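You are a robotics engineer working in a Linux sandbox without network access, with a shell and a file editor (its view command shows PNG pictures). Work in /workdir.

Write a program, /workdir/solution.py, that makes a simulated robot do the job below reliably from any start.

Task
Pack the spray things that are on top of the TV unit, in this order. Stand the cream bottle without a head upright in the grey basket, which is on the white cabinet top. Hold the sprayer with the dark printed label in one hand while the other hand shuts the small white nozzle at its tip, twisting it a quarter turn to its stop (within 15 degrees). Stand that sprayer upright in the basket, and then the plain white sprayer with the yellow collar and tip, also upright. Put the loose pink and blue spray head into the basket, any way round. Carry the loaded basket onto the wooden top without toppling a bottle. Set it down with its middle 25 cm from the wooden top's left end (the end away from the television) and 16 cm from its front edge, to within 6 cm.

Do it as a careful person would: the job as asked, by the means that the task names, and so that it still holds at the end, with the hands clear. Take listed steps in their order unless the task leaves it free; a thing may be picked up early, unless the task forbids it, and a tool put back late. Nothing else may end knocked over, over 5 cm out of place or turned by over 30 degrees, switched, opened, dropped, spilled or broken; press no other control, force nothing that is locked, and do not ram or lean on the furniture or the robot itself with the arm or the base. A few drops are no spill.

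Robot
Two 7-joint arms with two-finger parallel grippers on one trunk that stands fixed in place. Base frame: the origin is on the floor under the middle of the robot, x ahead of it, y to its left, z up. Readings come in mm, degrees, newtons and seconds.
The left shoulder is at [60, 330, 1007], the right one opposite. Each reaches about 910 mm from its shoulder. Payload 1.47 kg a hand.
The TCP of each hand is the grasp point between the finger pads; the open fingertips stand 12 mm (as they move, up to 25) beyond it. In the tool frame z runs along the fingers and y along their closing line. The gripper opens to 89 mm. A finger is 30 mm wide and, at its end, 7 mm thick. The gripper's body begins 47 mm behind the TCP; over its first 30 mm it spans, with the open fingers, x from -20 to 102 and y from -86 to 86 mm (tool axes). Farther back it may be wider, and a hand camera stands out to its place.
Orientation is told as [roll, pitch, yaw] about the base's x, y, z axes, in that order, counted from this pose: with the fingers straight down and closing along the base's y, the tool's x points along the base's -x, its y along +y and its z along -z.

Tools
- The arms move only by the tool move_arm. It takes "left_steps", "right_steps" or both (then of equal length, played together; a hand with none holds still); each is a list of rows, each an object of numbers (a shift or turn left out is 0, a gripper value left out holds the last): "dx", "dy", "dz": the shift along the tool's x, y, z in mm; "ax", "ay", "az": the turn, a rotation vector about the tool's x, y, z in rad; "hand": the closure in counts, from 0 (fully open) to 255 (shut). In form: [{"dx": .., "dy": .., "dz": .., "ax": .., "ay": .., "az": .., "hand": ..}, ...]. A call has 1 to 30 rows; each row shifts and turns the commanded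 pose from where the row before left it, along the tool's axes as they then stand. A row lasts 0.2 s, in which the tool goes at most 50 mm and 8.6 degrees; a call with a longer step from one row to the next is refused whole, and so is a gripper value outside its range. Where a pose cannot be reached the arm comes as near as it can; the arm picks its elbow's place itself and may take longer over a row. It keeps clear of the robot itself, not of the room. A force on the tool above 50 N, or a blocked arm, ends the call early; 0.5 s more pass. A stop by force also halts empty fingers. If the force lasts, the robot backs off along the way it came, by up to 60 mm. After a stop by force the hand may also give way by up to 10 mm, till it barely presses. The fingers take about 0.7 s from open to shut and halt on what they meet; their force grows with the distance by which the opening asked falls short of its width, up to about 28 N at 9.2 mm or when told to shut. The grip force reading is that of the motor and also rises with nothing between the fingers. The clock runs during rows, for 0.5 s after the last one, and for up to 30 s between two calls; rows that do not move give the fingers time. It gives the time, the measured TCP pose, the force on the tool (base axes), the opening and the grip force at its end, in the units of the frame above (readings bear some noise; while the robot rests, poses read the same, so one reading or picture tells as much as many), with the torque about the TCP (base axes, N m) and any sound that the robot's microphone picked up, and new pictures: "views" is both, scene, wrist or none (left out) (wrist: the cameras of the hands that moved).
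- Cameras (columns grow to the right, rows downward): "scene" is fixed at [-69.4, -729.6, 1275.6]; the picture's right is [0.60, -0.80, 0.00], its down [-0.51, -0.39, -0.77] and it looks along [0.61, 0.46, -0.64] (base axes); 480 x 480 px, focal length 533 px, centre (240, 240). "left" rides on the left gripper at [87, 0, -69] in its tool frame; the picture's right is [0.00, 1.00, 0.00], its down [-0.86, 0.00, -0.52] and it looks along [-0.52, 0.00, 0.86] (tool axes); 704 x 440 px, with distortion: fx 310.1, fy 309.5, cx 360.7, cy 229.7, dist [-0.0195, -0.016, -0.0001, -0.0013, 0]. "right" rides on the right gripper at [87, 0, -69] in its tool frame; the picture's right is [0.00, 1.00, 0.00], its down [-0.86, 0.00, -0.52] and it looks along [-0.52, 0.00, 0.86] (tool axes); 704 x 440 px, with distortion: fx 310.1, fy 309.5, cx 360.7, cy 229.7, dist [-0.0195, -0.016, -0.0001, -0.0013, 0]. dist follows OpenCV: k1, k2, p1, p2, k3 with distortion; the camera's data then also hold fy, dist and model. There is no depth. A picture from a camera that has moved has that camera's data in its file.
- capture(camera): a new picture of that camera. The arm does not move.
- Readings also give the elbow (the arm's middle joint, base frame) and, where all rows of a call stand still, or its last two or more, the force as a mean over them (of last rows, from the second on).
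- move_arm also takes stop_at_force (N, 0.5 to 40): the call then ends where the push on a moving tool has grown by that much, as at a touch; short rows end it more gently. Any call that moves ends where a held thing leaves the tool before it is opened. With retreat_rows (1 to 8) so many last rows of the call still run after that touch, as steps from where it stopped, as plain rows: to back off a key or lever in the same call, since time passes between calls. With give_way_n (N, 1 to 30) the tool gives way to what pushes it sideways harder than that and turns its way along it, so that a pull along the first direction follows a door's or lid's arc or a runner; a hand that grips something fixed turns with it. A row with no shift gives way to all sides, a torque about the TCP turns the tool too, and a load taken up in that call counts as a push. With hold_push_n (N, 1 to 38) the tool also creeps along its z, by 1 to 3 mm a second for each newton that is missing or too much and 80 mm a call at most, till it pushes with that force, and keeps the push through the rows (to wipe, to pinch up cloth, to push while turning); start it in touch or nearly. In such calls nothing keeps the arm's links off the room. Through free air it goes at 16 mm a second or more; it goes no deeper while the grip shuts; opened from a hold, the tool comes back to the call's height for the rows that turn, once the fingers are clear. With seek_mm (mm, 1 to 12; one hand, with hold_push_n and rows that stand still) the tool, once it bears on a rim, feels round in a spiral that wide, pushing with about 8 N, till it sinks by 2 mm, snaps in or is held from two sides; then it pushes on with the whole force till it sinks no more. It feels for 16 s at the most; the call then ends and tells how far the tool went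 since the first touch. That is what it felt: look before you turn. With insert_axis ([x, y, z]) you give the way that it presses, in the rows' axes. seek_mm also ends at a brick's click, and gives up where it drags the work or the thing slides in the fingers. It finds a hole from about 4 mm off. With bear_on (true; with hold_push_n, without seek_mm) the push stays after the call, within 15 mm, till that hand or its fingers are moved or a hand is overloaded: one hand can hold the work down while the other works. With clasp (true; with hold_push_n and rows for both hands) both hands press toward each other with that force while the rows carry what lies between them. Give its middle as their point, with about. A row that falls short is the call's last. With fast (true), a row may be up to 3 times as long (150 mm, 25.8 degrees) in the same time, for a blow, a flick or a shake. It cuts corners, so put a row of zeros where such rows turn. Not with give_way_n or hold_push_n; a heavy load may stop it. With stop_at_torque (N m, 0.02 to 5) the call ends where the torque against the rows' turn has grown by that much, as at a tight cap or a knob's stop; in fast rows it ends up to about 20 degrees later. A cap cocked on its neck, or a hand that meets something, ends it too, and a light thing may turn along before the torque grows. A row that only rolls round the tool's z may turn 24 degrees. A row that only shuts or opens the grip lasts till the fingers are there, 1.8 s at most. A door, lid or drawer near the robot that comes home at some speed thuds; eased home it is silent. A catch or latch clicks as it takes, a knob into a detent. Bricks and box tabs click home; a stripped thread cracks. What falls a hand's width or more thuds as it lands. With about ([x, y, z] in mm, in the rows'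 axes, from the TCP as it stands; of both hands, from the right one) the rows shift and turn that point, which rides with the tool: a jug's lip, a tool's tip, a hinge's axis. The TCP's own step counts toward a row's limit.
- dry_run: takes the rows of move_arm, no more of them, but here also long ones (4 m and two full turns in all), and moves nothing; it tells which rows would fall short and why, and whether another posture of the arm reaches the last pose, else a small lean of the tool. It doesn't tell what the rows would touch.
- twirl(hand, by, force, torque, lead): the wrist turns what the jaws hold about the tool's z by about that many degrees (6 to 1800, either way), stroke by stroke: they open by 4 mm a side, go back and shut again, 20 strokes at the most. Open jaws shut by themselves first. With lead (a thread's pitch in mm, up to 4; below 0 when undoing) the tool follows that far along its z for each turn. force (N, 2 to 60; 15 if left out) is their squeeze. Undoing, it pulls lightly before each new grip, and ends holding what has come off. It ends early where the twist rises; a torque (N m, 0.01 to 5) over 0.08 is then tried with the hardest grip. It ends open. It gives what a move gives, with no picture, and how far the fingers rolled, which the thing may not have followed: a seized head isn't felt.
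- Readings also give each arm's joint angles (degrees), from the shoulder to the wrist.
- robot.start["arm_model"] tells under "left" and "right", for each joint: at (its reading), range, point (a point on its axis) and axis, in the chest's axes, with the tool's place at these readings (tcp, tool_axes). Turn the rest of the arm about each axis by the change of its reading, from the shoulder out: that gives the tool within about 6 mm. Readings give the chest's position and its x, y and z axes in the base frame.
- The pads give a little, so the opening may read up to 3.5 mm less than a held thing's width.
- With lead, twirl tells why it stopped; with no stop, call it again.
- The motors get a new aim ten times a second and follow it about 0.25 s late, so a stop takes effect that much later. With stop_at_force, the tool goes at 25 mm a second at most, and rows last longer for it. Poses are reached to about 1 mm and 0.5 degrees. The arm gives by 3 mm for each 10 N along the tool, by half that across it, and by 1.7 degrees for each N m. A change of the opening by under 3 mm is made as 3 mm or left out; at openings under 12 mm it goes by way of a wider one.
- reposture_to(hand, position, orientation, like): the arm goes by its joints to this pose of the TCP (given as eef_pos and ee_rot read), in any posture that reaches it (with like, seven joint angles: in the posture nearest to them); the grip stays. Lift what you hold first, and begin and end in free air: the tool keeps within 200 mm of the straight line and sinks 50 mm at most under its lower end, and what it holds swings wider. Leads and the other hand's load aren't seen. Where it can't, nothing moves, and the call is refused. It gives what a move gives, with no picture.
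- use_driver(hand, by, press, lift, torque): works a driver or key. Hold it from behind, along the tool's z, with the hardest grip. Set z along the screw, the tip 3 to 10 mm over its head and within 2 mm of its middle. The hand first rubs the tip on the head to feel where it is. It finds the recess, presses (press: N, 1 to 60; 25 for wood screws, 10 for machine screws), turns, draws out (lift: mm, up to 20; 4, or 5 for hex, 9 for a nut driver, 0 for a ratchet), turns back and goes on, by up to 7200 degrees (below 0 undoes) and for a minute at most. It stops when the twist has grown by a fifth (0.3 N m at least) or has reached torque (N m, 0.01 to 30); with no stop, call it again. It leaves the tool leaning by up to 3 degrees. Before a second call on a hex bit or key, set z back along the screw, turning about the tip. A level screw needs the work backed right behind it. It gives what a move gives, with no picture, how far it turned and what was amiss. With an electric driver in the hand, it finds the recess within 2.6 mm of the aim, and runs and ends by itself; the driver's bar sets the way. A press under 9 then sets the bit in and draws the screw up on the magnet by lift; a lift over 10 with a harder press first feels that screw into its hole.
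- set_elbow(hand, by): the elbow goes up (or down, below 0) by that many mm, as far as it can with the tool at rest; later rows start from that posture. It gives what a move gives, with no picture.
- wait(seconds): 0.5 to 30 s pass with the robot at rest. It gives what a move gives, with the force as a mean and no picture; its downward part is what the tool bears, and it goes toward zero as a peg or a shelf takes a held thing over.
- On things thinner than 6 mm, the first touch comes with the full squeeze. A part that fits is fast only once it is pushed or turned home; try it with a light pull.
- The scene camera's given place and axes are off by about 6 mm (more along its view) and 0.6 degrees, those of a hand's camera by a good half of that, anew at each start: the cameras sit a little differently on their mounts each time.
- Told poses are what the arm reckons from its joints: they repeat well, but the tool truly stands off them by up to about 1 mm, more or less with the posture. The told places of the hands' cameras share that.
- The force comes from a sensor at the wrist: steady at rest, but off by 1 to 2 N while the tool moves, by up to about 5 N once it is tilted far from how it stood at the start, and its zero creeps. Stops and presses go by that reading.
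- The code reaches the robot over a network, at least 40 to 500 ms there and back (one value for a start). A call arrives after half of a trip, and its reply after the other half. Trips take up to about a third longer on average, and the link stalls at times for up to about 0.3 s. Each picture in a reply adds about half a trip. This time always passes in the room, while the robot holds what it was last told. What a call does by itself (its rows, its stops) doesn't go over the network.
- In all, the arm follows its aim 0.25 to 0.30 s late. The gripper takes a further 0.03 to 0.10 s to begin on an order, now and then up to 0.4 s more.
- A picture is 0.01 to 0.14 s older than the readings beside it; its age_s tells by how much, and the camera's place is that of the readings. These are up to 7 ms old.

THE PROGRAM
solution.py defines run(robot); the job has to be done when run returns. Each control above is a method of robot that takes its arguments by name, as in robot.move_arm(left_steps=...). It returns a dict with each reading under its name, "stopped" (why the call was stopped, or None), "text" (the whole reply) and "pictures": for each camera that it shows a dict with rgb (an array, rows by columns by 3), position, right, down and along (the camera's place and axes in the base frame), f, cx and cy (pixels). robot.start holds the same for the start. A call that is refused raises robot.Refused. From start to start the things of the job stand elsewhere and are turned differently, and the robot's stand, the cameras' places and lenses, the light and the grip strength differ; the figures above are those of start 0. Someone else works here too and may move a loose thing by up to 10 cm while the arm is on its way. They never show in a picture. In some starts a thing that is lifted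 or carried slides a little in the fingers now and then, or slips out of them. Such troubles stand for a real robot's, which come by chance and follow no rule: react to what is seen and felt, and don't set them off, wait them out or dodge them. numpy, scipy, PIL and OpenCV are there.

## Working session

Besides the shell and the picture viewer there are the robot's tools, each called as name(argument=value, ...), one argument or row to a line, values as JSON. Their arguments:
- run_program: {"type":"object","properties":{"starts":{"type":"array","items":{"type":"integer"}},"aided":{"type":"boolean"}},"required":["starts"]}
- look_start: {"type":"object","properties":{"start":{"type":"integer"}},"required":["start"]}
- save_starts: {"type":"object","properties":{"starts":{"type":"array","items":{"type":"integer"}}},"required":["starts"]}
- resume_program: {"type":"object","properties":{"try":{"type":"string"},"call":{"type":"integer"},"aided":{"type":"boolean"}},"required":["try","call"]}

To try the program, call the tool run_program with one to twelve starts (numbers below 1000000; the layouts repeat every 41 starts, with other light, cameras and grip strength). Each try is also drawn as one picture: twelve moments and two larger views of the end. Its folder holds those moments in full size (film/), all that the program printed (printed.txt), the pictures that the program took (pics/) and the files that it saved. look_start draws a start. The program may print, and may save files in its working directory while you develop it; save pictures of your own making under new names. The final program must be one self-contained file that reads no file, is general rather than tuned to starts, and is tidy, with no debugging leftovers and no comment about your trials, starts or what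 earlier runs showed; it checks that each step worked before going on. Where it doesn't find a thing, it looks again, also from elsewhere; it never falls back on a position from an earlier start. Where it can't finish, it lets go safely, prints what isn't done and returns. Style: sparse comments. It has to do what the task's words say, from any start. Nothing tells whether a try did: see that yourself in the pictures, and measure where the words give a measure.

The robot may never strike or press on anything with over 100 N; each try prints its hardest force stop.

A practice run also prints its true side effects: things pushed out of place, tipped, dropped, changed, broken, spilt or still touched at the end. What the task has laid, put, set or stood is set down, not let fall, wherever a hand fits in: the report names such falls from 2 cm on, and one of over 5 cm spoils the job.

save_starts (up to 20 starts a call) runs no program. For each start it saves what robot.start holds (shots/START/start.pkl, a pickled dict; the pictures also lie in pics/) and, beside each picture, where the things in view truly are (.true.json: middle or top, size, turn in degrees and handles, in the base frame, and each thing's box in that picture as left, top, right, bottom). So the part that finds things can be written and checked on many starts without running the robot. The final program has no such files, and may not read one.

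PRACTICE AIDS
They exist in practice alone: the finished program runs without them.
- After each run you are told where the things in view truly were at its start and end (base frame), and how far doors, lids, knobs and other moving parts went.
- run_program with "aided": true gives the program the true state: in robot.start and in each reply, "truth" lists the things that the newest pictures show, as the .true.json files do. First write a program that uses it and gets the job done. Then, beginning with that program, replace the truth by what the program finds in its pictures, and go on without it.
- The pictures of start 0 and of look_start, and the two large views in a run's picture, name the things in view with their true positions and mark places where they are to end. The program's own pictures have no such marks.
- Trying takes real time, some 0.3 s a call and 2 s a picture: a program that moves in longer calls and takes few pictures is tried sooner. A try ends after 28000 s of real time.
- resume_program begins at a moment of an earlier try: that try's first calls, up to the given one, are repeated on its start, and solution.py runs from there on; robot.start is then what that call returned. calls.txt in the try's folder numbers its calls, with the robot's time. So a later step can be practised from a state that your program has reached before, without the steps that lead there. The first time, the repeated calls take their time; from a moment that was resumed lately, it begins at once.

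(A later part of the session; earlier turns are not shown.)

run_program(
  starts=[40,23,25,26,27,28],
)

```text
start 40: the program ran to its end; ended at 396 s after 167 calls; force stops 0; side effects: none; picture: runs/029_start40/film.png
truly, at the start (base frame, mm): spray bottle middle [584.0, -47.0, 519.0], turned -4.0 degrees; grey basket top [618.0, 187.0, 423.0], turned -178.0 degrees; garden sprayer middle [600.0, -232.0, 519.0], turned -90.0 degrees; triggerless white spray head nozzle middle [600.0, -184.0, 645.0], turned to 90.0 degrees (shut 0.0, open 90.0); triggerless sprayer middle [600.0, -402.0, 519.0], turned -90.0 degrees; pink and blue spray head middle [727.0, 55.0, 513.0], turned 96.0 degrees; basket middle [618.0, 187.0, 473.0], turned -178.0 degrees; wooden tv unit top top [660.0, -290.0, 442.0], turned -90.0 degrees; ceiling light switch middle [803.0, 132.0, 625.0], turned to 6.0 degrees (shut -6.0, open 6.0); wall lights switch middle [803.0, 101.0, 625.0], turned to 6.0 degrees (shut -6.0, open 6.0); tv light switch middle [803.0, 70.0, 625.0], turned to 6.0 degrees (shut -6.0, open 6.0); triggerless white spray head middle [600.0, -228.0, 550.0], turned -90.0 degrees; triggerless yellow-tipped spray head nozzle middle [600.0, -354.0, 645.0], turned to 90.0 degrees (shut 0.0, open 90.0); pink and blue spray head trigger middle [730.0, 25.0, 463.0], turned to -0.0 degrees (shut 0.0, open 20.0); triggerless yellow-tipped spray head middle [600.0, -398.0, 550.0], turned -90.0 degrees
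truly, at the end (base frame, mm): spray bottle middle [721.0, -299.0, 522.0], turned 2.0 degrees; grey basket top [635.0, -257.0, 445.0], turned -179.0 degrees; garden sprayer middle [631.0, -213.0, 522.0], turned -137.0 degrees; triggerless white spray head nozzle middle [666.0, -179.0, 648.0], turned to 0.0 degrees (shut 0.0, open 90.0); triggerless sprayer middle [553.0, -303.0, 522.0], turned -77.0 degrees; pink and blue spray head middle [526.0, -197.0, 538.0], turned 120.0 degrees; basket middle [635.0, -257.0, 495.0], turned -179.0 degrees; wooden tv unit top top [660.0, -290.0, 442.0], turned -90.0 degrees; triggerless yellow-tipped spray head nozzle middle [542.0, -255.0, 648.0], turned to 90.0 degrees (shut 0.0, open 90.0); triggerless yellow-tipped spray head middle [552.0, -299.0, 553.0], turned -77.0 degrees; triggerless white spray head middle [634.0, -210.0, 553.0], turned -137.0 degrees; pink and blue spray head trigger middle [540.0, -222.0, 488.0], turned to -0.0 degrees (shut 0.0, open 20.0)
truly, parts that move: triggerless white spray head nozzle turns from 0 (shut) to 90 (open) degrees: 90 at the start, -0 to 90 on the way, 0 at the end; ceiling light switch turns from -6 (shut) to 6 (open) degrees: 6 at the start, 6 to 6 on the way, 6 at the end; wall lights switch turns from -6 (shut) to 6 (open) degrees: 6 at the start, 6 to 6 on the way, 6 at the end; tv light switch turns from -6 (shut) to 6 (open) degrees: 6 at the start, 6 to 6 on the way, 6 at the end; triggerless yellow-tipped spray head nozzle turns from 0 (shut) to 90 (open) degrees: 90 at the start, 90 to 90 on the way, 90 at the end; pink and blue spray head trigger turns from 0 (shut) to 20 (open) degrees: -0 at the start, -0 to -0 on the way, -0 at the end; pink and blue spray head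 nozzle turns from 0 (shut) to 90 (open) degrees: 90 at the start, 90 to 90 on the way, 90 at the end; left white drawer slides from 0 (shut) to 260 (open) mm: 0 at the start, 0 to 0 on the way, 0 at the end
Setback: the left arm was refused a move: it found no way there; nothing moved.
All done.

start 23: the program ran to its end; ended at 324 s after 159 calls; force stops 0; side effects: none; picture: runs/029_start23/film.png
truly, at the start (base frame, mm): spray bottle middle [500.0, -135.0, 519.0], turned -90.0 degrees; grey basket top [479.0, 95.0, 423.0], turned 6.0 degrees; garden sprayer middle [500.0, -285.0, 519.0], turned -90.0 degrees; triggerless white spray head nozzle middle [500.0, -236.0, 645.0], turned to 90.0 degrees (shut 0.0, open 90.0); triggerless sprayer middle [500.0, -455.0, 519.0], turned -90.0 degrees; pink and blue spray head middle [673.0, -86.0, 457.0], turned 6.0 degrees; basket middle [479.0, 95.0, 473.0], turned 6.0 degrees; wooden tv unit top top [560.0, -340.0, 442.0], turned -90.0 degrees; triggerless white spray head middle [500.0, -281.0, 550.0], turned -90.0 degrees; triggerless yellow-tipped spray head nozzle middle [500.0, -406.0, 645.0], turned to 90.0 degrees (shut 0.0, open 90.0); triggerless yellow-tipped spray head middle [500.0, -451.0, 550.0], turned -90.0 degrees; ceiling light switch middle [703.0, 82.0, 625.0], turned to 6.0 degrees (shut -6.0, open 6.0); wall lights switch middle [703.0, 51.0, 625.0], turned to 6.0 degrees (shut -6.0, open 6.0); tv light switch middle [703.0, 20.0, 625.0], turned to 6.0 degrees (shut -6.0, open 6.0)
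truly, at the end (base frame, mm): spray bottle middle [619.0, -348.0, 522.0], turned -72.0 degrees; grey basket top [536.0, -308.0, 445.0], turned 0.0 degrees; garden sprayer middle [529.0, -266.0, 522.0], turned -125.0 degrees; triggerless white spray head nozzle middle [556.0, -226.0, 648.0], turned to 0.0 degrees (shut 0.0, open 90.0); triggerless sprayer middle [448.0, -353.0, 522.0], turned -21.0 degrees; pink and blue spray head middle [523.0, -362.0, 538.0], turned 144.0 degrees; basket middle [536.0, -308.0, 495.0], turned 0.0 degrees; wooden tv unit top top [560.0, -340.0, 442.0], turned -90.0 degrees; triggerless yellow-tipped spray head nozzle middle [402.0, -336.0, 648.0], turned to 90.0 degrees (shut 0.0, open 90.0); triggerless yellow-tipped spray head middle [444.0, -352.0, 553.0], turned -21.0 degrees; triggerless white spray head middle [531.0, -263.0, 553.0], turned -125.0 degrees; pink and blue spray head trigger middle [547.0, -380.0, 488.0], turned to -0.0 degrees (shut 0.0, open 20.0); pink and blue spray head nozzle middle [565.0, -393.0, 461.0], turned to 90.0 degrees (shut 0.0, open 90.0)
truly, parts that move: triggerless white spray head nozzle turns from 0 (shut) to 90 (open) degrees: 90 at the start, -0 to 90 on the way, 0 at the end; triggerless yellow-tipped spray head nozzle turns from 0 (shut) to 90 (open) degrees: 90 at the start, 90 to 90 on the way, 90 at the end; ceiling light switch turns from -6 (shut) to 6 (open) degrees: 6 at the start, 6 to 6 on the way, 6 at the end; wall lights switch turns from -6 (shut) to 6 (open) degrees: 6 at the start, 6 to 6 on the way, 6 at the end; tv light switch turns from -6 (shut) to 6 (open) degrees: 6 at the start, 6 to 6 on the way, 6 at the end; pink and blue spray head trigger turns from 0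 (shut) to 20 (open) degrees: -0 at the start, -0 to -0 on the way, -0 at the end; pink and blue spray head nozzle turns from 0 (shut) to 90 (open) degrees: 90 at the start, 90 to 90 on the way, 90 at the end; right white drawer slides from 0 (shut) to 260 (open) mm: 0 at the start, 0 to 0 on the way, 0 at the end
All done.

start 25: the program ran to its end; ended at 410 s after 170 calls; force stops 0; side effects: none; picture: runs/029_start25/film.png
truly, at the start (base frame, mm): spray bottle middle [490.0, -294.0, 519.0], turned -90.0 degrees; grey basket top [536.0, 107.0, 423.0], turned 21.0 degrees; garden sprayer middle [550.0, -417.0, 519.0], turned -90.0 degrees; triggerless white spray head nozzle middle [550.0, -369.0, 645.0], turned to 90.0 degrees (shut 0.0, open 90.0); triggerless sprayer middle [550.0, -587.0, 519.0], turned -90.0 degrees; pink and blue spray head middle [670.0, 16.0, 510.0], turned 53.0 degrees; basket middle [536.0, 107.0, 473.0], turned 21.0 degrees; wooden tv unit top top [610.0, -340.0, 442.0], turned -90.0 degrees; triggerless white spray head middle [550.0, -413.0, 550.0], turned -90.0 degrees; triggerless yellow-tipped spray head nozzle middle [550.0, -539.0, 645.0], turned to 90.0 degrees (shut 0.0, open 90.0); tv light switch middle [753.0, 20.0, 625.0], turned to 6.0 degrees (shut -6.0, open 6.0); wall lights switch middle [753.0, 51.0, 625.0], turned to 6.0 degrees (shut -6.0, open 6.0); ceiling light switch middle [753.0, 82.0, 625.0], turned to 6.0 degrees (shut -6.0, open 6.0); triggerless yellow-tipped spray head middle [550.0, -583.0, 550.0], turned -90.0 degrees
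truly, at the end (base frame, mm): spray bottle middle [585.0, -268.0, 522.0], turned -43.0 degrees; grey basket top [587.0, -306.0, 445.0], turned 0.0 degrees; garden sprayer middle [668.0, -338.0, 522.0], turned -141.0 degrees; triggerless sprayer middle [506.0, -347.0, 522.0], turned -36.0 degrees; pink and blue spray head middle [601.0, -376.0, 538.0], turned -52.0 degrees; basket middle [587.0, -306.0, 495.0], turned 0.0 degrees; wooden tv unit top top [610.0, -340.0, 442.0], turned -90.0 degrees; triggerless yellow-tipped spray head nozzle middle [467.0, -318.0, 648.0], turned to 90.0 degrees (shut 0.0, open 90.0); triggerless yellow-tipped spray head middle [503.0, -345.0, 553.0], turned -36.0 degrees; triggerless white spray head middle [671.0, -335.0, 553.0], turned -141.0 degrees; pink and blue spray head trigger middle [582.0, -353.0, 488.0], turned to -0.0 degrees (shut 0.0, open 20.0); pink and blue spray head nozzle middle [569.0, -335.0, 461.0], turned to 90.0 degrees (shut 0.0, open 90.0); basket middle [420.0, 850.0, 813.0], turned -4.0 degrees
truly, parts that move: triggerless white spray head nozzle turns from 0 (shut) to 90 (open) degrees: 90 at the start, -0 to 90 on the way, 0 at the end; triggerless yellow-tipped spray head nozzle turns from 0 (shut) to 90 (open) degrees: 90 at the start, 90 to 90 on the way, 90 at the end; tv light switch turns from -6 (shut) to 6 (open) degrees: 6 at the start, 6 to 6 on the way, 6 at the end; wall lights switch turns from -6 (shut) to 6 (open) degrees: 6 at the start, 6 to 6 on the way, 6 at the end; ceiling light switch turns from -6 (shut) to 6 (open) degrees: 6 at the start, 6 to 6 on the way, 6 at the end; pink and blue spray head trigger turns from 0 (shut) to 20 (open) degrees: -0 at the start, -0 to -0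 on the way, -0 at the end; pink and blue spray head nozzle turns from 0 (shut) to 90 (open) degrees: 90 at the start, 90 to 90 on the way, 90 at the end; right white drawer slides from 0 (shut) to 260 (open) mm: 0 at the start, 0 to 0 on the way, 0 at the end
Setback: the place for the pink and blue spray head has changed.
All done.

start 26: the program ran to its end; ended at 375 s after 162 calls; force stops 0; side effects: none; picture: runs/029_start26/film.png
truly, at the start (base frame, mm): spray bottle middle [600.0, -131.0, 519.0], turned -90.0 degrees; grey basket top [640.0, 158.0, 423.0], turned 1.0 degrees; garden sprayer middle [600.0, -281.0, 519.0], turned -90.0 degrees; triggerless white spray head nozzle middle [600.0, -233.0, 645.0], turned to 90.0 degrees (shut 0.0, open 90.0); triggerless sprayer middle [600.0, -451.0, 519.0], turned -90.0 degrees; pink and blue spray head middle [731.0, 16.0, 513.0], turned 88.0 degrees; basket middle [640.0, 158.0, 473.0], turned 1.0 degrees; wooden tv unit top top [660.0, -340.0, 442.0], turned -90.0 degrees; ceiling light switch middle [803.0, 82.0, 625.0], turned to 6.0 degrees (shut -6.0, open 6.0); wall lights switch middle [803.0, 51.0, 625.0], turned to 6.0 degrees (shut -6.0, open 6.0); tv light switch middle [803.0, 20.0, 625.0], turned to 6.0 degrees (shut -6.0, open 6.0); triggerless white spray head middle [600.0, -277.0, 550.0], turned -90.0 degrees; triggerless yellow-tipped spray head nozzle middle [600.0, -403.0, 645.0], turned to 90.0 degrees (shut 0.0, open 90.0); triggerless yellow-tipped spray head middle [600.0, -447.0, 550.0], turned -90.0 degrees; pink and blue spray head trigger middle [730.0, -13.0, 463.0], turned to -0.0 degrees (shut 0.0, open 20.0)
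truly, at the end (base frame, mm): spray bottle middle [717.0, -347.0, 522.0], turned -62.0 degrees; grey basket top [631.0, -308.0, 445.0], turned 1.0 degrees; garden sprayer middle [629.0, -264.0, 522.0], turned -135.0 degrees; triggerless white spray head nozzle middle [664.0, -230.0, 648.0], turned to 0.0 degrees (shut 0.0, open 90.0); triggerless sprayer middle [546.0, -353.0, 522.0], turned -74.0 degrees; pink and blue spray head middle [531.0, -244.0, 538.0], turned 123.0 degrees; basket middle [631.0, -308.0, 495.0], turned 1.0 degrees; wooden tv unit top top [660.0, -340.0, 442.0], turned -90.0 degrees; triggerless yellow-tipped spray head nozzle middle [533.0, -307.0, 648.0], turned to 90.0 degrees (shut 0.0, open 90.0); triggerless yellow-tipped spray head middle [545.0, -350.0, 553.0], turned -74.0 degrees; triggerless white spray head middle [632.0, -262.0, 553.0], turned -135.0 degrees; pink and blue spray head trigger middle [548.0, -269.0, 488.0], turned to -0.0 degrees (shut 0.0, open 20.0)
truly, parts that move: triggerless white spray head nozzle turns from 0 (shut) to 90 (open) degrees: 90 at the start, -0 to 90 on the way, 0 at the end; ceiling light switch turns from -6 (shut) to 6 (open) degrees: 6 at the start, 6 to 6 on the way, 6 at the end; wall lights switch turns from -6 (shut) to 6 (open) degrees: 6 at the start, 6 to 6 on the way, 6 at the end; tv light switch turns from -6 (shut) to 6 (open) degrees: 6 at the start, 6 to 6 on the way, 6 at the end; triggerless yellow-tipped spray head nozzle turns from 0 (shut) to 90 (open) degrees: 90 at the start, 90 to 90 on the way, 90 at the end; pink and blue spray head trigger turns from 0 (shut) to 20 (open) degrees: -0 at the start, -0 to -0 on the way, -0 at the end; pink and blue spray head nozzle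 turns from 0 (shut) to 90 (open) degrees: 90 at the start, 90 to 90 on the way, 90 at the end; left white drawer slides from 0 (shut) to 260 (open) mm: 0 at the start, 0 to 0 on the way, 0 at the end
All done.

start 27: the program ran to its end; ended at 344 s after 166 calls; force stops 0; side effects: none; picture: runs/029_start27/film.png
truly, at the start (base frame, mm): spray bottle middle [550.0, -243.0, 519.0], turned -90.0 degrees; grey basket top [586.0, 104.0, 423.0], turned 79.0 degrees; garden sprayer middle [550.0, -393.0, 519.0], turned -90.0 degrees; triggerless white spray head nozzle middle [550.0, -344.0, 645.0], turned to 90.0 degrees (shut 0.0, open 90.0); triggerless sprayer middle [550.0, -563.0, 519.0], turned -90.0 degrees; pink and blue spray head middle [685.0, -57.0, 511.0], turned -152.0 degrees; basket middle [586.0, 104.0, 473.0], turned 79.0 degrees; wooden tv unit top top [610.0, -340.0, 442.0], turned -90.0 degrees; triggerless yellow-tipped spray head nozzle middle [550.0, -514.0, 645.0], turned to 90.0 degrees (shut 0.0, open 90.0); triggerless yellow-tipped spray head middle [550.0, -559.0, 550.0], turned -90.0 degrees; triggerless white spray head middle [550.0, -389.0, 550.0], turned -90.0 degrees; wall lights switch middle [753.0, 52.0, 625.0], turned to 6.0 degrees (shut -6.0, open 6.0); tv light switch middle [753.0, 21.0, 625.0], turned to 6.0 degrees (shut -6.0, open 6.0); ceiling light switch middle [753.0, 83.0, 625.0], turned to 6.0 degrees (shut -6.0, open 6.0)
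truly, at the end (base frame, mm): spray bottle middle [533.0, -246.0, 522.0], turned -9.0 degrees; grey basket top [598.0, -314.0, 445.0], turned 105.0 degrees; garden sprayer middle [634.0, -307.0, 522.0], turned -94.0 degrees; triggerless white spray head nozzle middle [638.0, -258.0, 648.0], turned to 0.0 degrees (shut 0.0, open 90.0); triggerless sprayer middle [581.0, -410.0, 522.0], turned -4.0 degrees; pink and blue spray head middle [634.0, -203.0, 538.0], turned 59.0 degrees; basket middle [598.0, -314.0, 495.0], turned 105.0 degrees; wooden tv unit top top [610.0, -340.0, 442.0], turned -90.0 degrees; triggerless yellow-tipped spray head nozzle middle [533.0, -407.0, 648.0], turned to 90.0 degrees (shut 0.0, open 90.0); triggerless yellow-tipped spray head middle [577.0, -410.0, 553.0], turned -4.0 degrees; triggerless white spray head middle [635.0, -303.0, 553.0], turned -94.0 degrees
truly, parts that move: triggerless white spray head nozzle turns from 0 (shut) to 90 (open) degrees: 90 at the start, -0 to 90 on the way, 0 at the end; triggerless yellow-tipped spray head nozzle turns from 0 (shut) to 90 (open) degrees: 90 at the start, 90 to 90 on the way, 90 at the end; wall lights switch turns from -6 (shut) to 6 (open) degrees: 6 at the start, 6 to 6 on the way, 6 at the end; tv light switch turns from -6 (shut) to 6 (open) degrees: 6 at the start, 6 to 6 on the way, 6 at the end; ceiling light switch turns from -6 (shut) to 6 (open) degrees: 6 at the start, 6 to 6 on the way, 6 at the end; pink and blue spray head trigger turns from 0 (shut) to 20 (open) degrees: -0 at the start, -0 to -0 on the way, -0 at the end; pink and blue spray head nozzle turns from 0 (shut) to 90 (open) degrees: 90 at the start, 90 to 90 on the way, 90 at the end; right white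 drawer slides from 0 (shut) to 260 (open) mm: 0 at the start, 0 to 0 on the way, 0 at the end
Setback: the place for the pink and blue spray head has changed.
All done.

start 28: the program ran to its end; ended at 500 s after 239 calls; force stops 0; side effects: none; picture: runs/029_start28/film.png
truly, at the start (base frame, mm): spray bottle middle [548.0, -187.0, 519.0], turned 95.0 degrees; grey basket top [538.0, 98.0, 423.0], turned 149.0 degrees; garden sprayer middle [550.0, -398.0, 519.0], turned -90.0 degrees; triggerless white spray head nozzle middle [550.0, -349.0, 645.0], turned to 90.0 degrees (shut 0.0, open 90.0); triggerless sprayer middle [550.0, -568.0, 519.0], turned -90.0 degrees; pink and blue spray head middle [713.0, 51.0, 451.0], turned -46.0 degrees; basket middle [538.0, 98.0, 473.0], turned 149.0 degrees; wooden tv unit top top [610.0, -340.0, 442.0], turned -90.0 degrees; triggerless yellow-tipped spray head nozzle middle [550.0, -519.0, 645.0], turned to 90.0 degrees (shut 0.0, open 90.0); triggerless white spray head middle [550.0, -394.0, 550.0], turned -90.0 degrees; triggerless yellow-tipped spray head middle [550.0, -564.0, 550.0], turned -90.0 degrees; wall lights switch middle [753.0, 52.0, 625.0], turned to 6.0 degrees (shut -6.0, open 6.0); tv light switch middle [753.0, 21.0, 625.0], turned to 6.0 degrees (shut -6.0, open 6.0); ceiling light switch middle [753.0, 83.0, 625.0], turned to 6.0 degrees (shut -6.0, open 6.0)
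truly, at the end (base frame, mm): spray bottle middle [587.0, -264.0, 522.0], turned 155.0 degrees; grey basket top [589.0, -303.0, 445.0], turned -180.0 degrees; garden sprayer middle [671.0, -351.0, 522.0], turned -104.0 degrees; triggerless white spray head nozzle middle [682.0, -303.0, 648.0], turned to 0.0 degrees (shut 0.0, open 90.0); triggerless sprayer middle [500.0, -341.0, 522.0], turned 34.0 degrees; pink and blue spray head middle [628.0, -313.0, 476.0], turned -130.0 degrees; basket middle [589.0, -303.0, 495.0], turned -180.0 degrees; wooden tv unit top top [610.0, -340.0, 442.0], turned -90.0 degrees; triggerless yellow-tipped spray head nozzle middle [460.0, -368.0, 648.0], turned to 90.0 degrees (shut 0.0, open 90.0); triggerless yellow-tipped spray head middle [497.0, -344.0, 553.0], turned 34.0 degrees; triggerless white spray head middle [672.0, -347.0, 553.0], turned -104.0 degrees; pink and blue spray head nozzle middle [577.0, -372.0, 527.0], turned to 90.0 degrees (shut 0.0, open 90.0); pink and blue spray head trigger middle [595.0, -351.0, 505.0], turned to -0.0 degrees (shut 0.0, open 20.0)
truly, parts that move: triggerless white spray head nozzle turns from 0 (shut) to 90 (open) degrees: 90 at the start, -0 to 90 on the way, 0 at the end; triggerless yellow-tipped spray head nozzle turns from 0 (shut) to 90 (open) degrees: 90 at the start, 90 to 90 on the way, 90 at the end; wall lights switch turns from -6 (shut) to 6 (open) degrees: 6 at the start, 6 to 6 on the way, 6 at the end; tv light switch turns from -6 (shut) to 6 (open) degrees: 6 at the start, 6 to 6 on the way, 6 at the end; ceiling light switch turns from -6 (shut) to 6 (open) degrees: 6 at the start, 6 to 6 on the way, 6 at the end; pink and blue spray head nozzle turns from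 0 (shut) to 90 (open) degrees: 90 at the start, 90 to 90 on the way, 90 at the end; pink and blue spray head trigger turns from 0 (shut) to 20 (open) degrees: -0 at the start, -0 to -0 on the way, -0 at the end; right white drawer slides from 0 (shut) to 260 (open) mm: 0 at the start, 0 to 0 on the way, 0 at the end
Setback: the basket was in the way of the pink and blue spray head.
Setback: the pink and blue spray head is not where it was.
All done.
```

View /workdir/runs/029_start40/film.png

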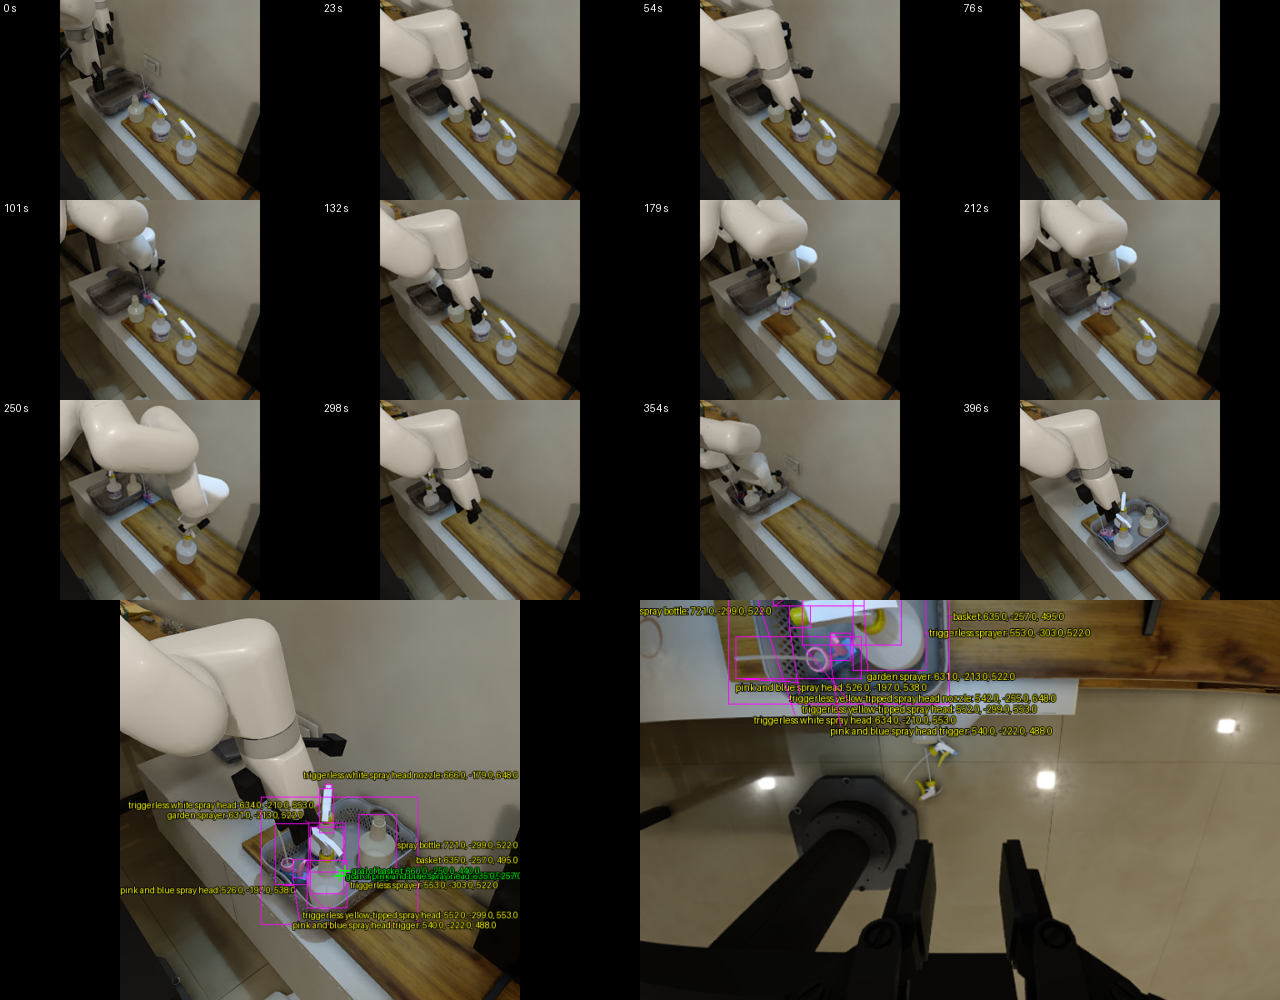

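View /workdir/runs/029_start28/film.png

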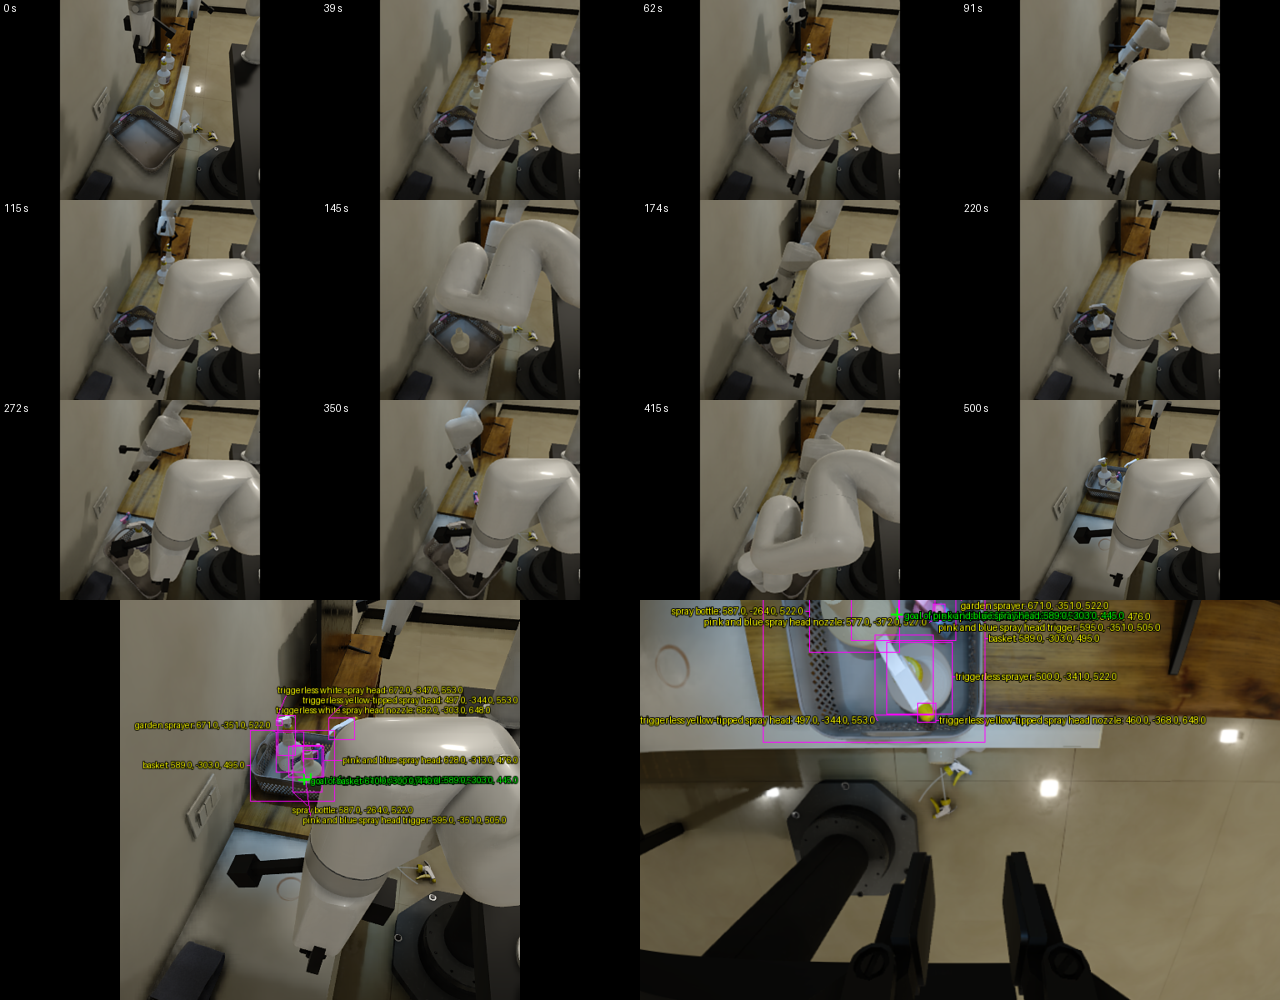

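```bash
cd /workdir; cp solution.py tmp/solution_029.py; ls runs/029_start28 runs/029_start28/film
```

```text
runs/029_start28:
calls.txt
film
film.png
pics
printed.txt
solution.py

runs/029_start28/film:
00_0s.png
01_39s.png
02_62s.png
03_91s.png
04_115s.png
05_145s.png
06_174s.png
07_220s.png
08_272s.png
09_350s.png
10_415s.png
11_500s.png
```

run_program(
  starts=[21,30,31,35,36,37],
)

```text
start 21: the program ran to its end; ended at 771 s after 405 calls; force stops 0; side effects: none; picture: runs/030_start21/film.png
truly, at the start (base frame, mm): spray bottle middle [523.0, -249.0, 519.0], turned 88.0 degrees; grey basket top [555.0, 112.0, 423.0], turned -179.0 degrees; garden sprayer middle [496.0, -370.0, 519.0], turned -90.0 degrees; triggerless white spray head nozzle middle [496.0, -321.0, 645.0], turned to 90.0 degrees (shut 0.0, open 90.0); triggerless sprayer middle [496.0, -540.0, 519.0], turned -90.0 degrees; pink and blue spray head middle [625.0, -47.0, 513.0], turned 90.0 degrees; basket middle [555.0, 112.0, 473.0], turned -179.0 degrees; wooden tv unit top top [610.0, -390.0, 442.0], turned -90.0 degrees; triggerless white spray head middle [496.0, -366.0, 550.0], turned -90.0 degrees; triggerless yellow-tipped spray head nozzle middle [496.0, -491.0, 645.0], turned to 90.0 degrees (shut 0.0, open 90.0); triggerless yellow-tipped spray head middle [496.0, -536.0, 550.0], turned -90.0 degrees; wall lights switch middle [753.0, 1.0, 625.0], turned to 6.0 degrees (shut -6.0, open 6.0); tv light switch middle [753.0, -30.0, 625.0], turned to 6.0 degrees (shut -6.0, open 6.0); ceiling light switch middle [753.0, 32.0, 625.0], turned to 6.0 degrees (shut -6.0, open 6.0)
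truly, at the end (base frame, mm): spray bottle middle [627.0, -454.0, 522.0], turned 37.0 degrees; grey basket top [607.0, -356.0, 445.0], turned 90.0 degrees; garden sprayer middle [645.0, -353.0, 522.0], turned 57.0 degrees; triggerless white spray head nozzle middle [619.0, -394.0, 648.0], turned to 0.0 degrees (shut 0.0, open 90.0); triggerless sprayer middle [626.0, -243.0, 513.0], turned -152.0 degrees; pink and blue spray head middle [691.0, -279.0, 538.0], turned -89.0 degrees; basket middle [607.0, -356.0, 495.0], turned 90.0 degrees; wooden tv unit top top [610.0, -390.0, 442.0], turned -90.0 degrees; triggerless white spray head middle [643.0, -356.0, 553.0], turned 57.0 degrees
truly, parts that move: triggerless white spray head nozzle turns from 0 (shut) to 90 (open) degrees: 90 at the start, -0 to 90 on the way, 0 at the end; triggerless yellow-tipped spray head nozzle turns from 0 (shut) to 90 (open) degrees: 90 at the start, 90 to 90 on the way, 90 at the end; wall lights switch turns from -6 (shut) to 6 (open) degrees: 6 at the start, 6 to 6 on the way, 6 at the end; tv light switch turns from -6 (shut) to 6 (open) degrees: 6 at the start, 6 to 6 on the way, 6 at the end; ceiling light switch turns from -6 (shut) to 6 (open) degrees: 6 at the start, 6 to 6 on the way, 6 at the end; pink and blue spray head trigger turns from 0 (shut) to 20 (open) degrees: -0 at the start, -0 to -0 on the way, -0 at the end; pink and blue spray head nozzle turns from 0 (shut) to 90 (open) degrees: 90 at the start, 90 to 90 on the way, 90 at the end; right white drawer slides from 0 (shut) to 260 (open) mm: 0 at the start, 0 to 0 on the way, 0 at the end
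Setback: no hand can reach the labelled sprayer.
Setback: no hand can reach the labelled sprayer.
Setback: no hand can reach the labelled sprayer.
Setback: no hand can reach the labelled sprayer.
Setback: no hand can reach the labelled sprayer.
Setback: the basket may have moved.
Setback: the pink and blue spray head may have moved.
Setback: no hand can reach the plain sprayer.
Setback: no hand can reach the plain sprayer.
Setback: no hand can reach the plain sprayer.
Setback: no hand can reach the plain sprayer.
Setback: no hand can reach the plain sprayer.
Setback: no hand can reach the plain sprayer.
Setback: no hand can reach the plain sprayer.
Setback: no hand can reach the plain sprayer.
Setback: no hand can reach the plain sprayer.
Setback: no hand can reach the plain sprayer.
Setback: no hand can reach the plain sprayer.
Setback: no hand can reach the plain sprayer.
Setback: no hand can reach the plain sprayer.
Setback: no hand can reach the plain sprayer.
Setback: no hand can reach the plain sprayer.
Setback: no hand can reach the plain sprayer.
Stopping: too many tries.
Not done: packing the plain sprayer.

start 30: the program ran to its end; ended at 369 s after 164 calls; force stops 0; side effects: none; picture: runs/030_start30/film.png
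truly, at the start (base frame, mm): spray bottle middle [519.0, -127.0, 519.0], turned 94.0 degrees; grey basket top [527.0, 104.0, 423.0], turned 90.0 degrees; garden sprayer middle [512.0, -320.0, 519.0], turned -90.0 degrees; triggerless white spray head nozzle middle [512.0, -271.0, 645.0], turned to 90.0 degrees (shut 0.0, open 90.0); triggerless sprayer middle [512.0, -490.0, 519.0], turned -90.0 degrees; pink and blue spray head middle [710.0, 6.0, 513.0], turned -17.0 degrees; basket middle [527.0, 104.0, 473.0], turned 90.0 degrees; wooden tv unit top top [610.0, -340.0, 442.0], turned -90.0 degrees; triggerless yellow-tipped spray head nozzle middle [512.0, -441.0, 645.0], turned to 90.0 degrees (shut 0.0, open 90.0); triggerless white spray head middle [512.0, -316.0, 550.0], turned -90.0 degrees; triggerless yellow-tipped spray head middle [512.0, -486.0, 550.0], turned -90.0 degrees; tv light switch middle [753.0, 20.0, 625.0], turned to 6.0 degrees (shut -6.0, open 6.0); wall lights switch middle [753.0, 51.0, 625.0], turned to 6.0 degrees (shut -6.0, open 6.0); ceiling light switch middle [753.0, 82.0, 625.0], turned to 6.0 degrees (shut -6.0, open 6.0)
truly, at the end (base frame, mm): spray bottle middle [534.0, -239.0, 522.0], turned 140.0 degrees; grey basket top [601.0, -311.0, 445.0], turned 105.0 degrees; garden sprayer middle [637.0, -302.0, 522.0], turned -104.0 degrees; triggerless white spray head nozzle middle [649.0, -254.0, 648.0], turned to 0.0 degrees (shut 0.0, open 90.0); triggerless sprayer middle [585.0, -403.0, 522.0], turned 1.0 degrees; pink and blue spray head middle [621.0, -223.0, 538.0], turned -98.0 degrees; basket middle [601.0, -311.0, 495.0], turned 105.0 degrees; wooden tv unit top top [610.0, -340.0, 442.0], turned -90.0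 degrees; triggerless yellow-tipped spray head nozzle middle [536.0, -404.0, 648.0], turned to 90.0 degrees (shut 0.0, open 90.0); triggerless yellow-tipped spray head middle [581.0, -403.0, 553.0], turned 1.0 degrees; triggerless white spray head middle [638.0, -298.0, 553.0], turned -104.0 degrees; basket middle [420.0, 850.0, 813.0], turned -4.0 degrees
truly, parts that move: triggerless white spray head nozzle turns from 0 (shut) to 90 (open) degrees: 90 at the start, -0 to 90 on the way, 0 at the end; triggerless yellow-tipped spray head nozzle turns from 0 (shut) to 90 (open) degrees: 90 at the start, 90 to 90 on the way, 90 at the end; tv light switch turns from -6 (shut) to 6 (open) degrees: 6 at the start, 6 to 6 on the way, 6 at the end; wall lights switch turns from -6 (shut) to 6 (open) degrees: 6 at the start, 6 to 6 on the way, 6 at the end; ceiling light switch turns from -6 (shut) to 6 (open) degrees: 6 at the start, 6 to 6 on the way, 6 at the end; pink and blue spray head trigger turns from 0 (shut) to 20 (open) degrees: -0 at the start, -0 to -0 on the way, -0 at the end; pink and blue spray head nozzle turns from 0 (shut) to 90 (open) degrees: 90 at the start, 90 to 90 on the way, 90 at the end; left white drawer slides from 0 (shut) to 260 (open) mm: 0 at the start, 0 to 0 on the way, 0 at the end
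Setback: the left arm was refused a move: it found no way there; nothing moved.
All done.

start 31: the program ran to its end; ended at 336 s after 171 calls; force stops 0; side effects: none; picture: runs/030_start31/film.png
truly, at the start (base frame, mm): spray bottle middle [464.0, -170.0, 519.0], turned -90.0 degrees; grey basket top [525.0, 106.0, 423.0], turned 17.0 degrees; garden sprayer middle [464.0, -320.0, 519.0], turned -90.0 degrees; triggerless white spray head nozzle middle [464.0, -271.0, 645.0], turned to 90.0 degrees (shut 0.0, open 90.0); triggerless sprayer middle [464.0, -490.0, 519.0], turned -90.0 degrees; pink and blue spray head middle [639.0, -14.0, 513.0], turned -7.0 degrees; basket middle [525.0, 106.0, 473.0], turned 17.0 degrees; wooden tv unit top top [560.0, -340.0, 442.0], turned -90.0 degrees; triggerless white spray head middle [464.0, -316.0, 550.0], turned -90.0 degrees; triggerless yellow-tipped spray head nozzle middle [464.0, -441.0, 645.0], turned to 90.0 degrees (shut 0.0, open 90.0); tv light switch middle [703.0, 20.0, 625.0], turned to 6.0 degrees (shut -6.0, open 6.0); wall lights switch middle [703.0, 51.0, 625.0], turned to 6.0 degrees (shut -6.0, open 6.0); ceiling light switch middle [703.0, 82.0, 625.0], turned to 6.0 degrees (shut -6.0, open 6.0); triggerless yellow-tipped spray head middle [464.0, -486.0, 550.0], turned -90.0 degrees
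truly, at the end (base frame, mm): spray bottle middle [628.0, -342.0, 522.0], turned -62.0 degrees; grey basket top [538.0, -307.0, 445.0], turned 0.0 degrees; garden sprayer middle [537.0, -266.0, 522.0], turned -137.0 degrees; triggerless white spray head nozzle middle [573.0, -233.0, 648.0], turned to 0.0 degrees (shut 0.0, open 90.0); triggerless sprayer middle [454.0, -354.0, 522.0], turned -31.0 degrees; pink and blue spray head middle [453.0, -277.0, 538.0], turned -76.0 degrees; basket middle [538.0, -307.0, 495.0], turned 0.0 degrees; wooden tv unit top top [560.0, -340.0, 442.0], turned -90.0 degrees; triggerless yellow-tipped spray head nozzle middle [412.0, -329.0, 648.0], turned to 90.0 degrees (shut 0.0, open 90.0); triggerless yellow-tipped spray head middle [451.0, -352.0, 553.0], turned -31.0 degrees; triggerless white spray head middle [540.0, -264.0, 553.0], turned -137.0 degrees; pink and blue spray head trigger middle [446.0, -248.0, 488.0], turned to -0.0 degrees (shut 0.0, open 20.0); pink and blue spray head nozzle middle [441.0, -226.0, 461.0], turned to 90.0 degrees (shut 0.0, open 90.0)
truly, parts that move: triggerless white spray head nozzle turns from 0 (shut) to 90 (open) degrees: 90 at the start, -0 to 90 on the way, 0 at the end; triggerless yellow-tipped spray head nozzle turns from 0 (shut) to 90 (open) degrees: 90 at the start, 90 to 90 on the way, 90 at the end; tv light switch turns from -6 (shut) to 6 (open) degrees: 6 at the start, 6 to 6 on the way, 6 at the end; wall lights switch turns from -6 (shut) to 6 (open) degrees: 6 at the start, 6 to 6 on the way, 6 at the end; ceiling light switch turns from -6 (shut) to 6 (open) degrees: 6 at the start, 6 to 6 on the way, 6 at the end; pink and blue spray head trigger turns from 0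 (shut) to 20 (open) degrees: -0 at the start, -0 to -0 on the way, -0 at the end; pink and blue spray head nozzle turns from 0 (shut) to 90 (open) degrees: 90 at the start, 90 to 90 on the way, 90 at the end
All done.

start 35: the program ran to its end; ended at 353 s after 157 calls; force stops 0; side effects: none; picture: runs/030_start35/film.png
truly, at the start (base frame, mm): spray bottle middle [500.0, -119.0, 519.0], turned -90.0 degrees; grey basket top [519.0, 111.0, 423.0], turned -90.0 degrees; garden sprayer middle [500.0, -269.0, 519.0], turned -90.0 degrees; triggerless white spray head nozzle middle [500.0, -220.0, 645.0], turned to 90.0 degrees (shut 0.0, open 90.0); triggerless sprayer middle [500.0, -439.0, 519.0], turned -90.0 degrees; pink and blue spray head middle [651.0, -35.0, 513.0], turned 179.0 degrees; basket middle [519.0, 111.0, 473.0], turned -90.0 degrees; wooden tv unit top top [560.0, -340.0, 442.0], turned -90.0 degrees; triggerless white spray head middle [500.0, -265.0, 550.0], turned -90.0 degrees; triggerless yellow-tipped spray head nozzle middle [500.0, -390.0, 645.0], turned to 90.0 degrees (shut 0.0, open 90.0); ceiling light switch middle [703.0, 83.0, 625.0], turned to 6.0 degrees (shut -6.0, open 6.0); wall lights switch middle [703.0, 52.0, 625.0], turned to 6.0 degrees (shut -6.0, open 6.0); tv light switch middle [703.0, 21.0, 625.0], turned to 6.0 degrees (shut -6.0, open 6.0); triggerless yellow-tipped spray head middle [500.0, -435.0, 550.0], turned -90.0 degrees
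truly, at the end (base frame, mm): spray bottle middle [588.0, -292.0, 522.0], turned -38.0 degrees; grey basket top [552.0, -305.0, 445.0], turned -75.0 degrees; garden sprayer middle [489.0, -236.0, 522.0], turned -105.0 degrees; triggerless white spray head nozzle middle [501.0, -189.0, 648.0], turned to 0.0 degrees (shut 0.0, open 90.0); triggerless sprayer middle [538.0, -399.0, 522.0], turned -1.0 degrees; pink and blue spray head middle [622.0, -362.0, 538.0], turned 104.0 degrees; basket middle [552.0, -305.0, 495.0], turned -75.0 degrees; wooden tv unit top top [560.0, -340.0, 442.0], turned -90.0 degrees; triggerless yellow-tipped spray head nozzle middle [489.0, -399.0, 648.0], turned to 90.0 degrees (shut 0.0, open 90.0); triggerless yellow-tipped spray head middle [534.0, -399.0, 553.0], turned -1.0 degrees; triggerless white spray head middle [490.0, -232.0, 553.0], turned -105.0 degrees; pink and blue spray head trigger middle [629.0, -391.0, 488.0], turned to -0.0 degrees (shut 0.0, open 20.0)
truly, parts that move: triggerless white spray head nozzle turns from 0 (shut) to 90 (open) degrees: 90 at the start, -0 to 90 on the way, 0 at the end; triggerless yellow-tipped spray head nozzle turns from 0 (shut) to 90 (open) degrees: 90 at the start, 90 to 90 on the way, 90 at the end; ceiling light switch turns from -6 (shut) to 6 (open) degrees: 6 at the start, 6 to 6 on the way, 6 at the end; wall lights switch turns from -6 (shut) to 6 (open) degrees: 6 at the start, 6 to 6 on the way, 6 at the end; tv light switch turns from -6 (shut) to 6 (open) degrees: 6 at the start, 6 to 6 on the way, 6 at the end; pink and blue spray head trigger turns from 0 (shut) to 20 (open) degrees: -0 at the start, -0 to -0 on the way, -0 at the end; pink and blue spray head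 nozzle turns from 0 (shut) to 90 (open) degrees: 90 at the start, 90 to 90 on the way, 90 at the end; right white drawer slides from 0 (shut) to 260 (open) mm: 0 at the start, 0 to 0 on the way, 0 at the end
All done.

start 36: the program ran to its end; ended at 367 s after 172 calls; force stops 0; side effects: none; picture: runs/030_start36/film.png
truly, at the start (base frame, mm): spray bottle middle [500.0, -219.0, 519.0], turned -90.0 degrees; grey basket top [520.0, 111.0, 423.0], turned -90.0 degrees; garden sprayer middle [500.0, -369.0, 519.0], turned -90.0 degrees; triggerless white spray head nozzle middle [500.0, -320.0, 645.0], turned to 90.0 degrees (shut 0.0, open 90.0); triggerless sprayer middle [500.0, -539.0, 519.0], turned -90.0 degrees; pink and blue spray head middle [649.0, -34.0, 533.0], turned 92.0 degrees; basket middle [520.0, 111.0, 473.0], turned -90.0 degrees; wooden tv unit top top [560.0, -340.0, 442.0], turned -90.0 degrees; triggerless white spray head middle [500.0, -365.0, 550.0], turned -90.0 degrees; triggerless yellow-tipped spray head nozzle middle [500.0, -490.0, 645.0], turned to 90.0 degrees (shut 0.0, open 90.0); tv light switch middle [703.0, 21.0, 625.0], turned to 6.0 degrees (shut -6.0, open 6.0); wall lights switch middle [703.0, 52.0, 625.0], turned to 6.0 degrees (shut -6.0, open 6.0); ceiling light switch middle [703.0, 83.0, 625.0], turned to 6.0 degrees (shut -6.0, open 6.0); triggerless yellow-tipped spray head middle [500.0, -535.0, 550.0], turned -90.0 degrees; pink and blue spray head trigger middle [650.0, -70.0, 487.0], turned to -0.0 degrees (shut 0.0, open 20.0)
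truly, at the end (base frame, mm): spray bottle middle [588.0, -289.0, 522.0], turned -49.0 degrees; grey basket top [551.0, -303.0, 445.0], turned -75.0 degrees; garden sprayer middle [487.0, -229.0, 522.0], turned -104.0 degrees; triggerless white spray head nozzle middle [499.0, -182.0, 648.0], turned to 0.0 degrees (shut 0.0, open 90.0); triggerless sprayer middle [535.0, -395.0, 522.0], turned -1.0 degrees; pink and blue spray head middle [605.0, -385.0, 538.0], turned 144.0 degrees; basket middle [551.0, -303.0, 495.0], turned -75.0 degrees; wooden tv unit top top [560.0, -340.0, 442.0], turned -90.0 degrees; triggerless yellow-tipped spray head nozzle middle [487.0, -394.0, 648.0], turned to 90.0 degrees (shut 0.0, open 90.0); triggerless yellow-tipped spray head middle [531.0, -395.0, 553.0], turned -1.0 degrees; triggerless white spray head middle [488.0, -225.0, 553.0], turned -104.0 degrees; pink and blue spray head trigger middle [629.0, -402.0, 488.0], turned to -0.0 degrees (shut 0.0, open 20.0)
truly, parts that move: triggerless white spray head nozzle turns from 0 (shut) to 90 (open) degrees: 90 at the start, -0 to 90 on the way, 0 at the end; triggerless yellow-tipped spray head nozzle turns from 0 (shut) to 90 (open) degrees: 90 at the start, 90 to 90 on the way, 90 at the end; tv light switch turns from -6 (shut) to 6 (open) degrees: 6 at the start, 6 to 6 on the way, 6 at the end; wall lights switch turns from -6 (shut) to 6 (open) degrees: 6 at the start, 6 to 6 on the way, 6 at the end; ceiling light switch turns from -6 (shut) to 6 (open) degrees: 6 at the start, 6 to 6 on the way, 6 at the end; pink and blue spray head trigger turns from 0 (shut) to 20 (open) degrees: -0 at the start, -0 to -0 on the way, -0 at the end; pink and blue spray head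 nozzle turns from 0 (shut) to 90 (open) degrees: 90 at the start, 90 to 90 on the way, 90 at the end; right white drawer slides from 0 (shut) to 260 (open) mm: 0 at the start, 0 to 0 on the way, 0 at the end
All done.

start 37: the program ran to its end; ended at 436 s after 200 calls; force stops 0; side effects: none; picture: runs/030_start37/film.png
truly, at the start (base frame, mm): spray bottle middle [632.0, -247.0, 519.0], turned -2.0 degrees; grey basket top [590.0, 191.0, 423.0], turned 10.0 degrees; garden sprayer middle [600.0, -368.0, 519.0], turned -90.0 degrees; triggerless white spray head nozzle middle [600.0, -320.0, 645.0], turned to 90.0 degrees (shut 0.0, open 90.0); triggerless sprayer middle [600.0, -538.0, 519.0], turned -90.0 degrees; pink and blue spray head middle [747.0, 87.0, 513.0], turned 68.0 degrees; basket middle [590.0, 191.0, 473.0], turned 10.0 degrees; wooden tv unit top top [660.0, -290.0, 442.0], turned -90.0 degrees; triggerless white spray head middle [600.0, -364.0, 550.0], turned -90.0 degrees; tv light switch middle [803.0, 70.0, 625.0], turned to 6.0 degrees (shut -6.0, open 6.0); wall lights switch middle [803.0, 101.0, 625.0], turned to 6.0 degrees (shut -6.0, open 6.0); ceiling light switch middle [803.0, 132.0, 625.0], turned to 6.0 degrees (shut -6.0, open 6.0); triggerless yellow-tipped spray head nozzle middle [600.0, -490.0, 645.0], turned to 90.0 degrees (shut 0.0, open 90.0)
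truly, at the end (base frame, mm): spray bottle middle [609.0, -243.0, 522.0], turned -169.0 degrees; grey basket top [646.0, -254.0, 445.0], turned 75.0 degrees; garden sprayer middle [668.0, -345.0, 522.0], turned -55.0 degrees; triggerless white spray head nozzle middle [640.0, -305.0, 648.0], turned to 0.0 degrees (shut 0.0, open 90.0); triggerless sprayer middle [709.0, -178.0, 522.0], turned -27.0 degrees; pink and blue spray head middle [573.0, -317.0, 538.0], turned 121.0 degrees; basket middle [646.0, -254.0, 495.0], turned 75.0 degrees; wooden tv unit top top [660.0, -290.0, 442.0], turned -90.0 degrees; triggerless white spray head middle [666.0, -342.0, 553.0], turned -55.0 degrees; pink and blue spray head trigger middle [588.0, -342.0, 488.0], turned to -0.0 degrees (shut 0.0, open 20.0); triggerless yellow-tipped spray head nozzle middle [665.0, -156.0, 648.0], turned to 90.0 degrees (shut 0.0, open 90.0)
truly, parts that move: triggerless white spray head nozzle turns from 0 (shut) to 90 (open) degrees: 90 at the start, -0 to 90 on the way, 0 at the end; tv light switch turns from -6 (shut) to 6 (open) degrees: 6 at the start, 6 to 6 on the way, 6 at the end; wall lights switch turns from -6 (shut) to 6 (open) degrees: 6 at the start, 6 to 6 on the way, 6 at the end; ceiling light switch turns from -6 (shut) to 6 (open) degrees: 6 at the start, 6 to 6 on the way, 6 at the end; triggerless yellow-tipped spray head nozzle turns from 0 (shut) to 90 (open) degrees: 90 at the start, 90 to 90 on the way, 90 at the end; pink and blue spray head trigger turns from 0 (shut) to 20 (open) degrees: -0 at the start, -0 to -0 on the way, -0 at the end; pink and blue spray head nozzle turns from 0 (shut) to 90 (open) degrees: 90 at the start, 90 to 90 on the way, 90 at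 the end; right white drawer slides from 0 (shut) to 260 (open) mm: 0 at the start, 0 to 0 on the way, 0 at the end
Setback: the place for the pink and blue spray head has changed.
Setback: the basket may have moved.
All done.
```

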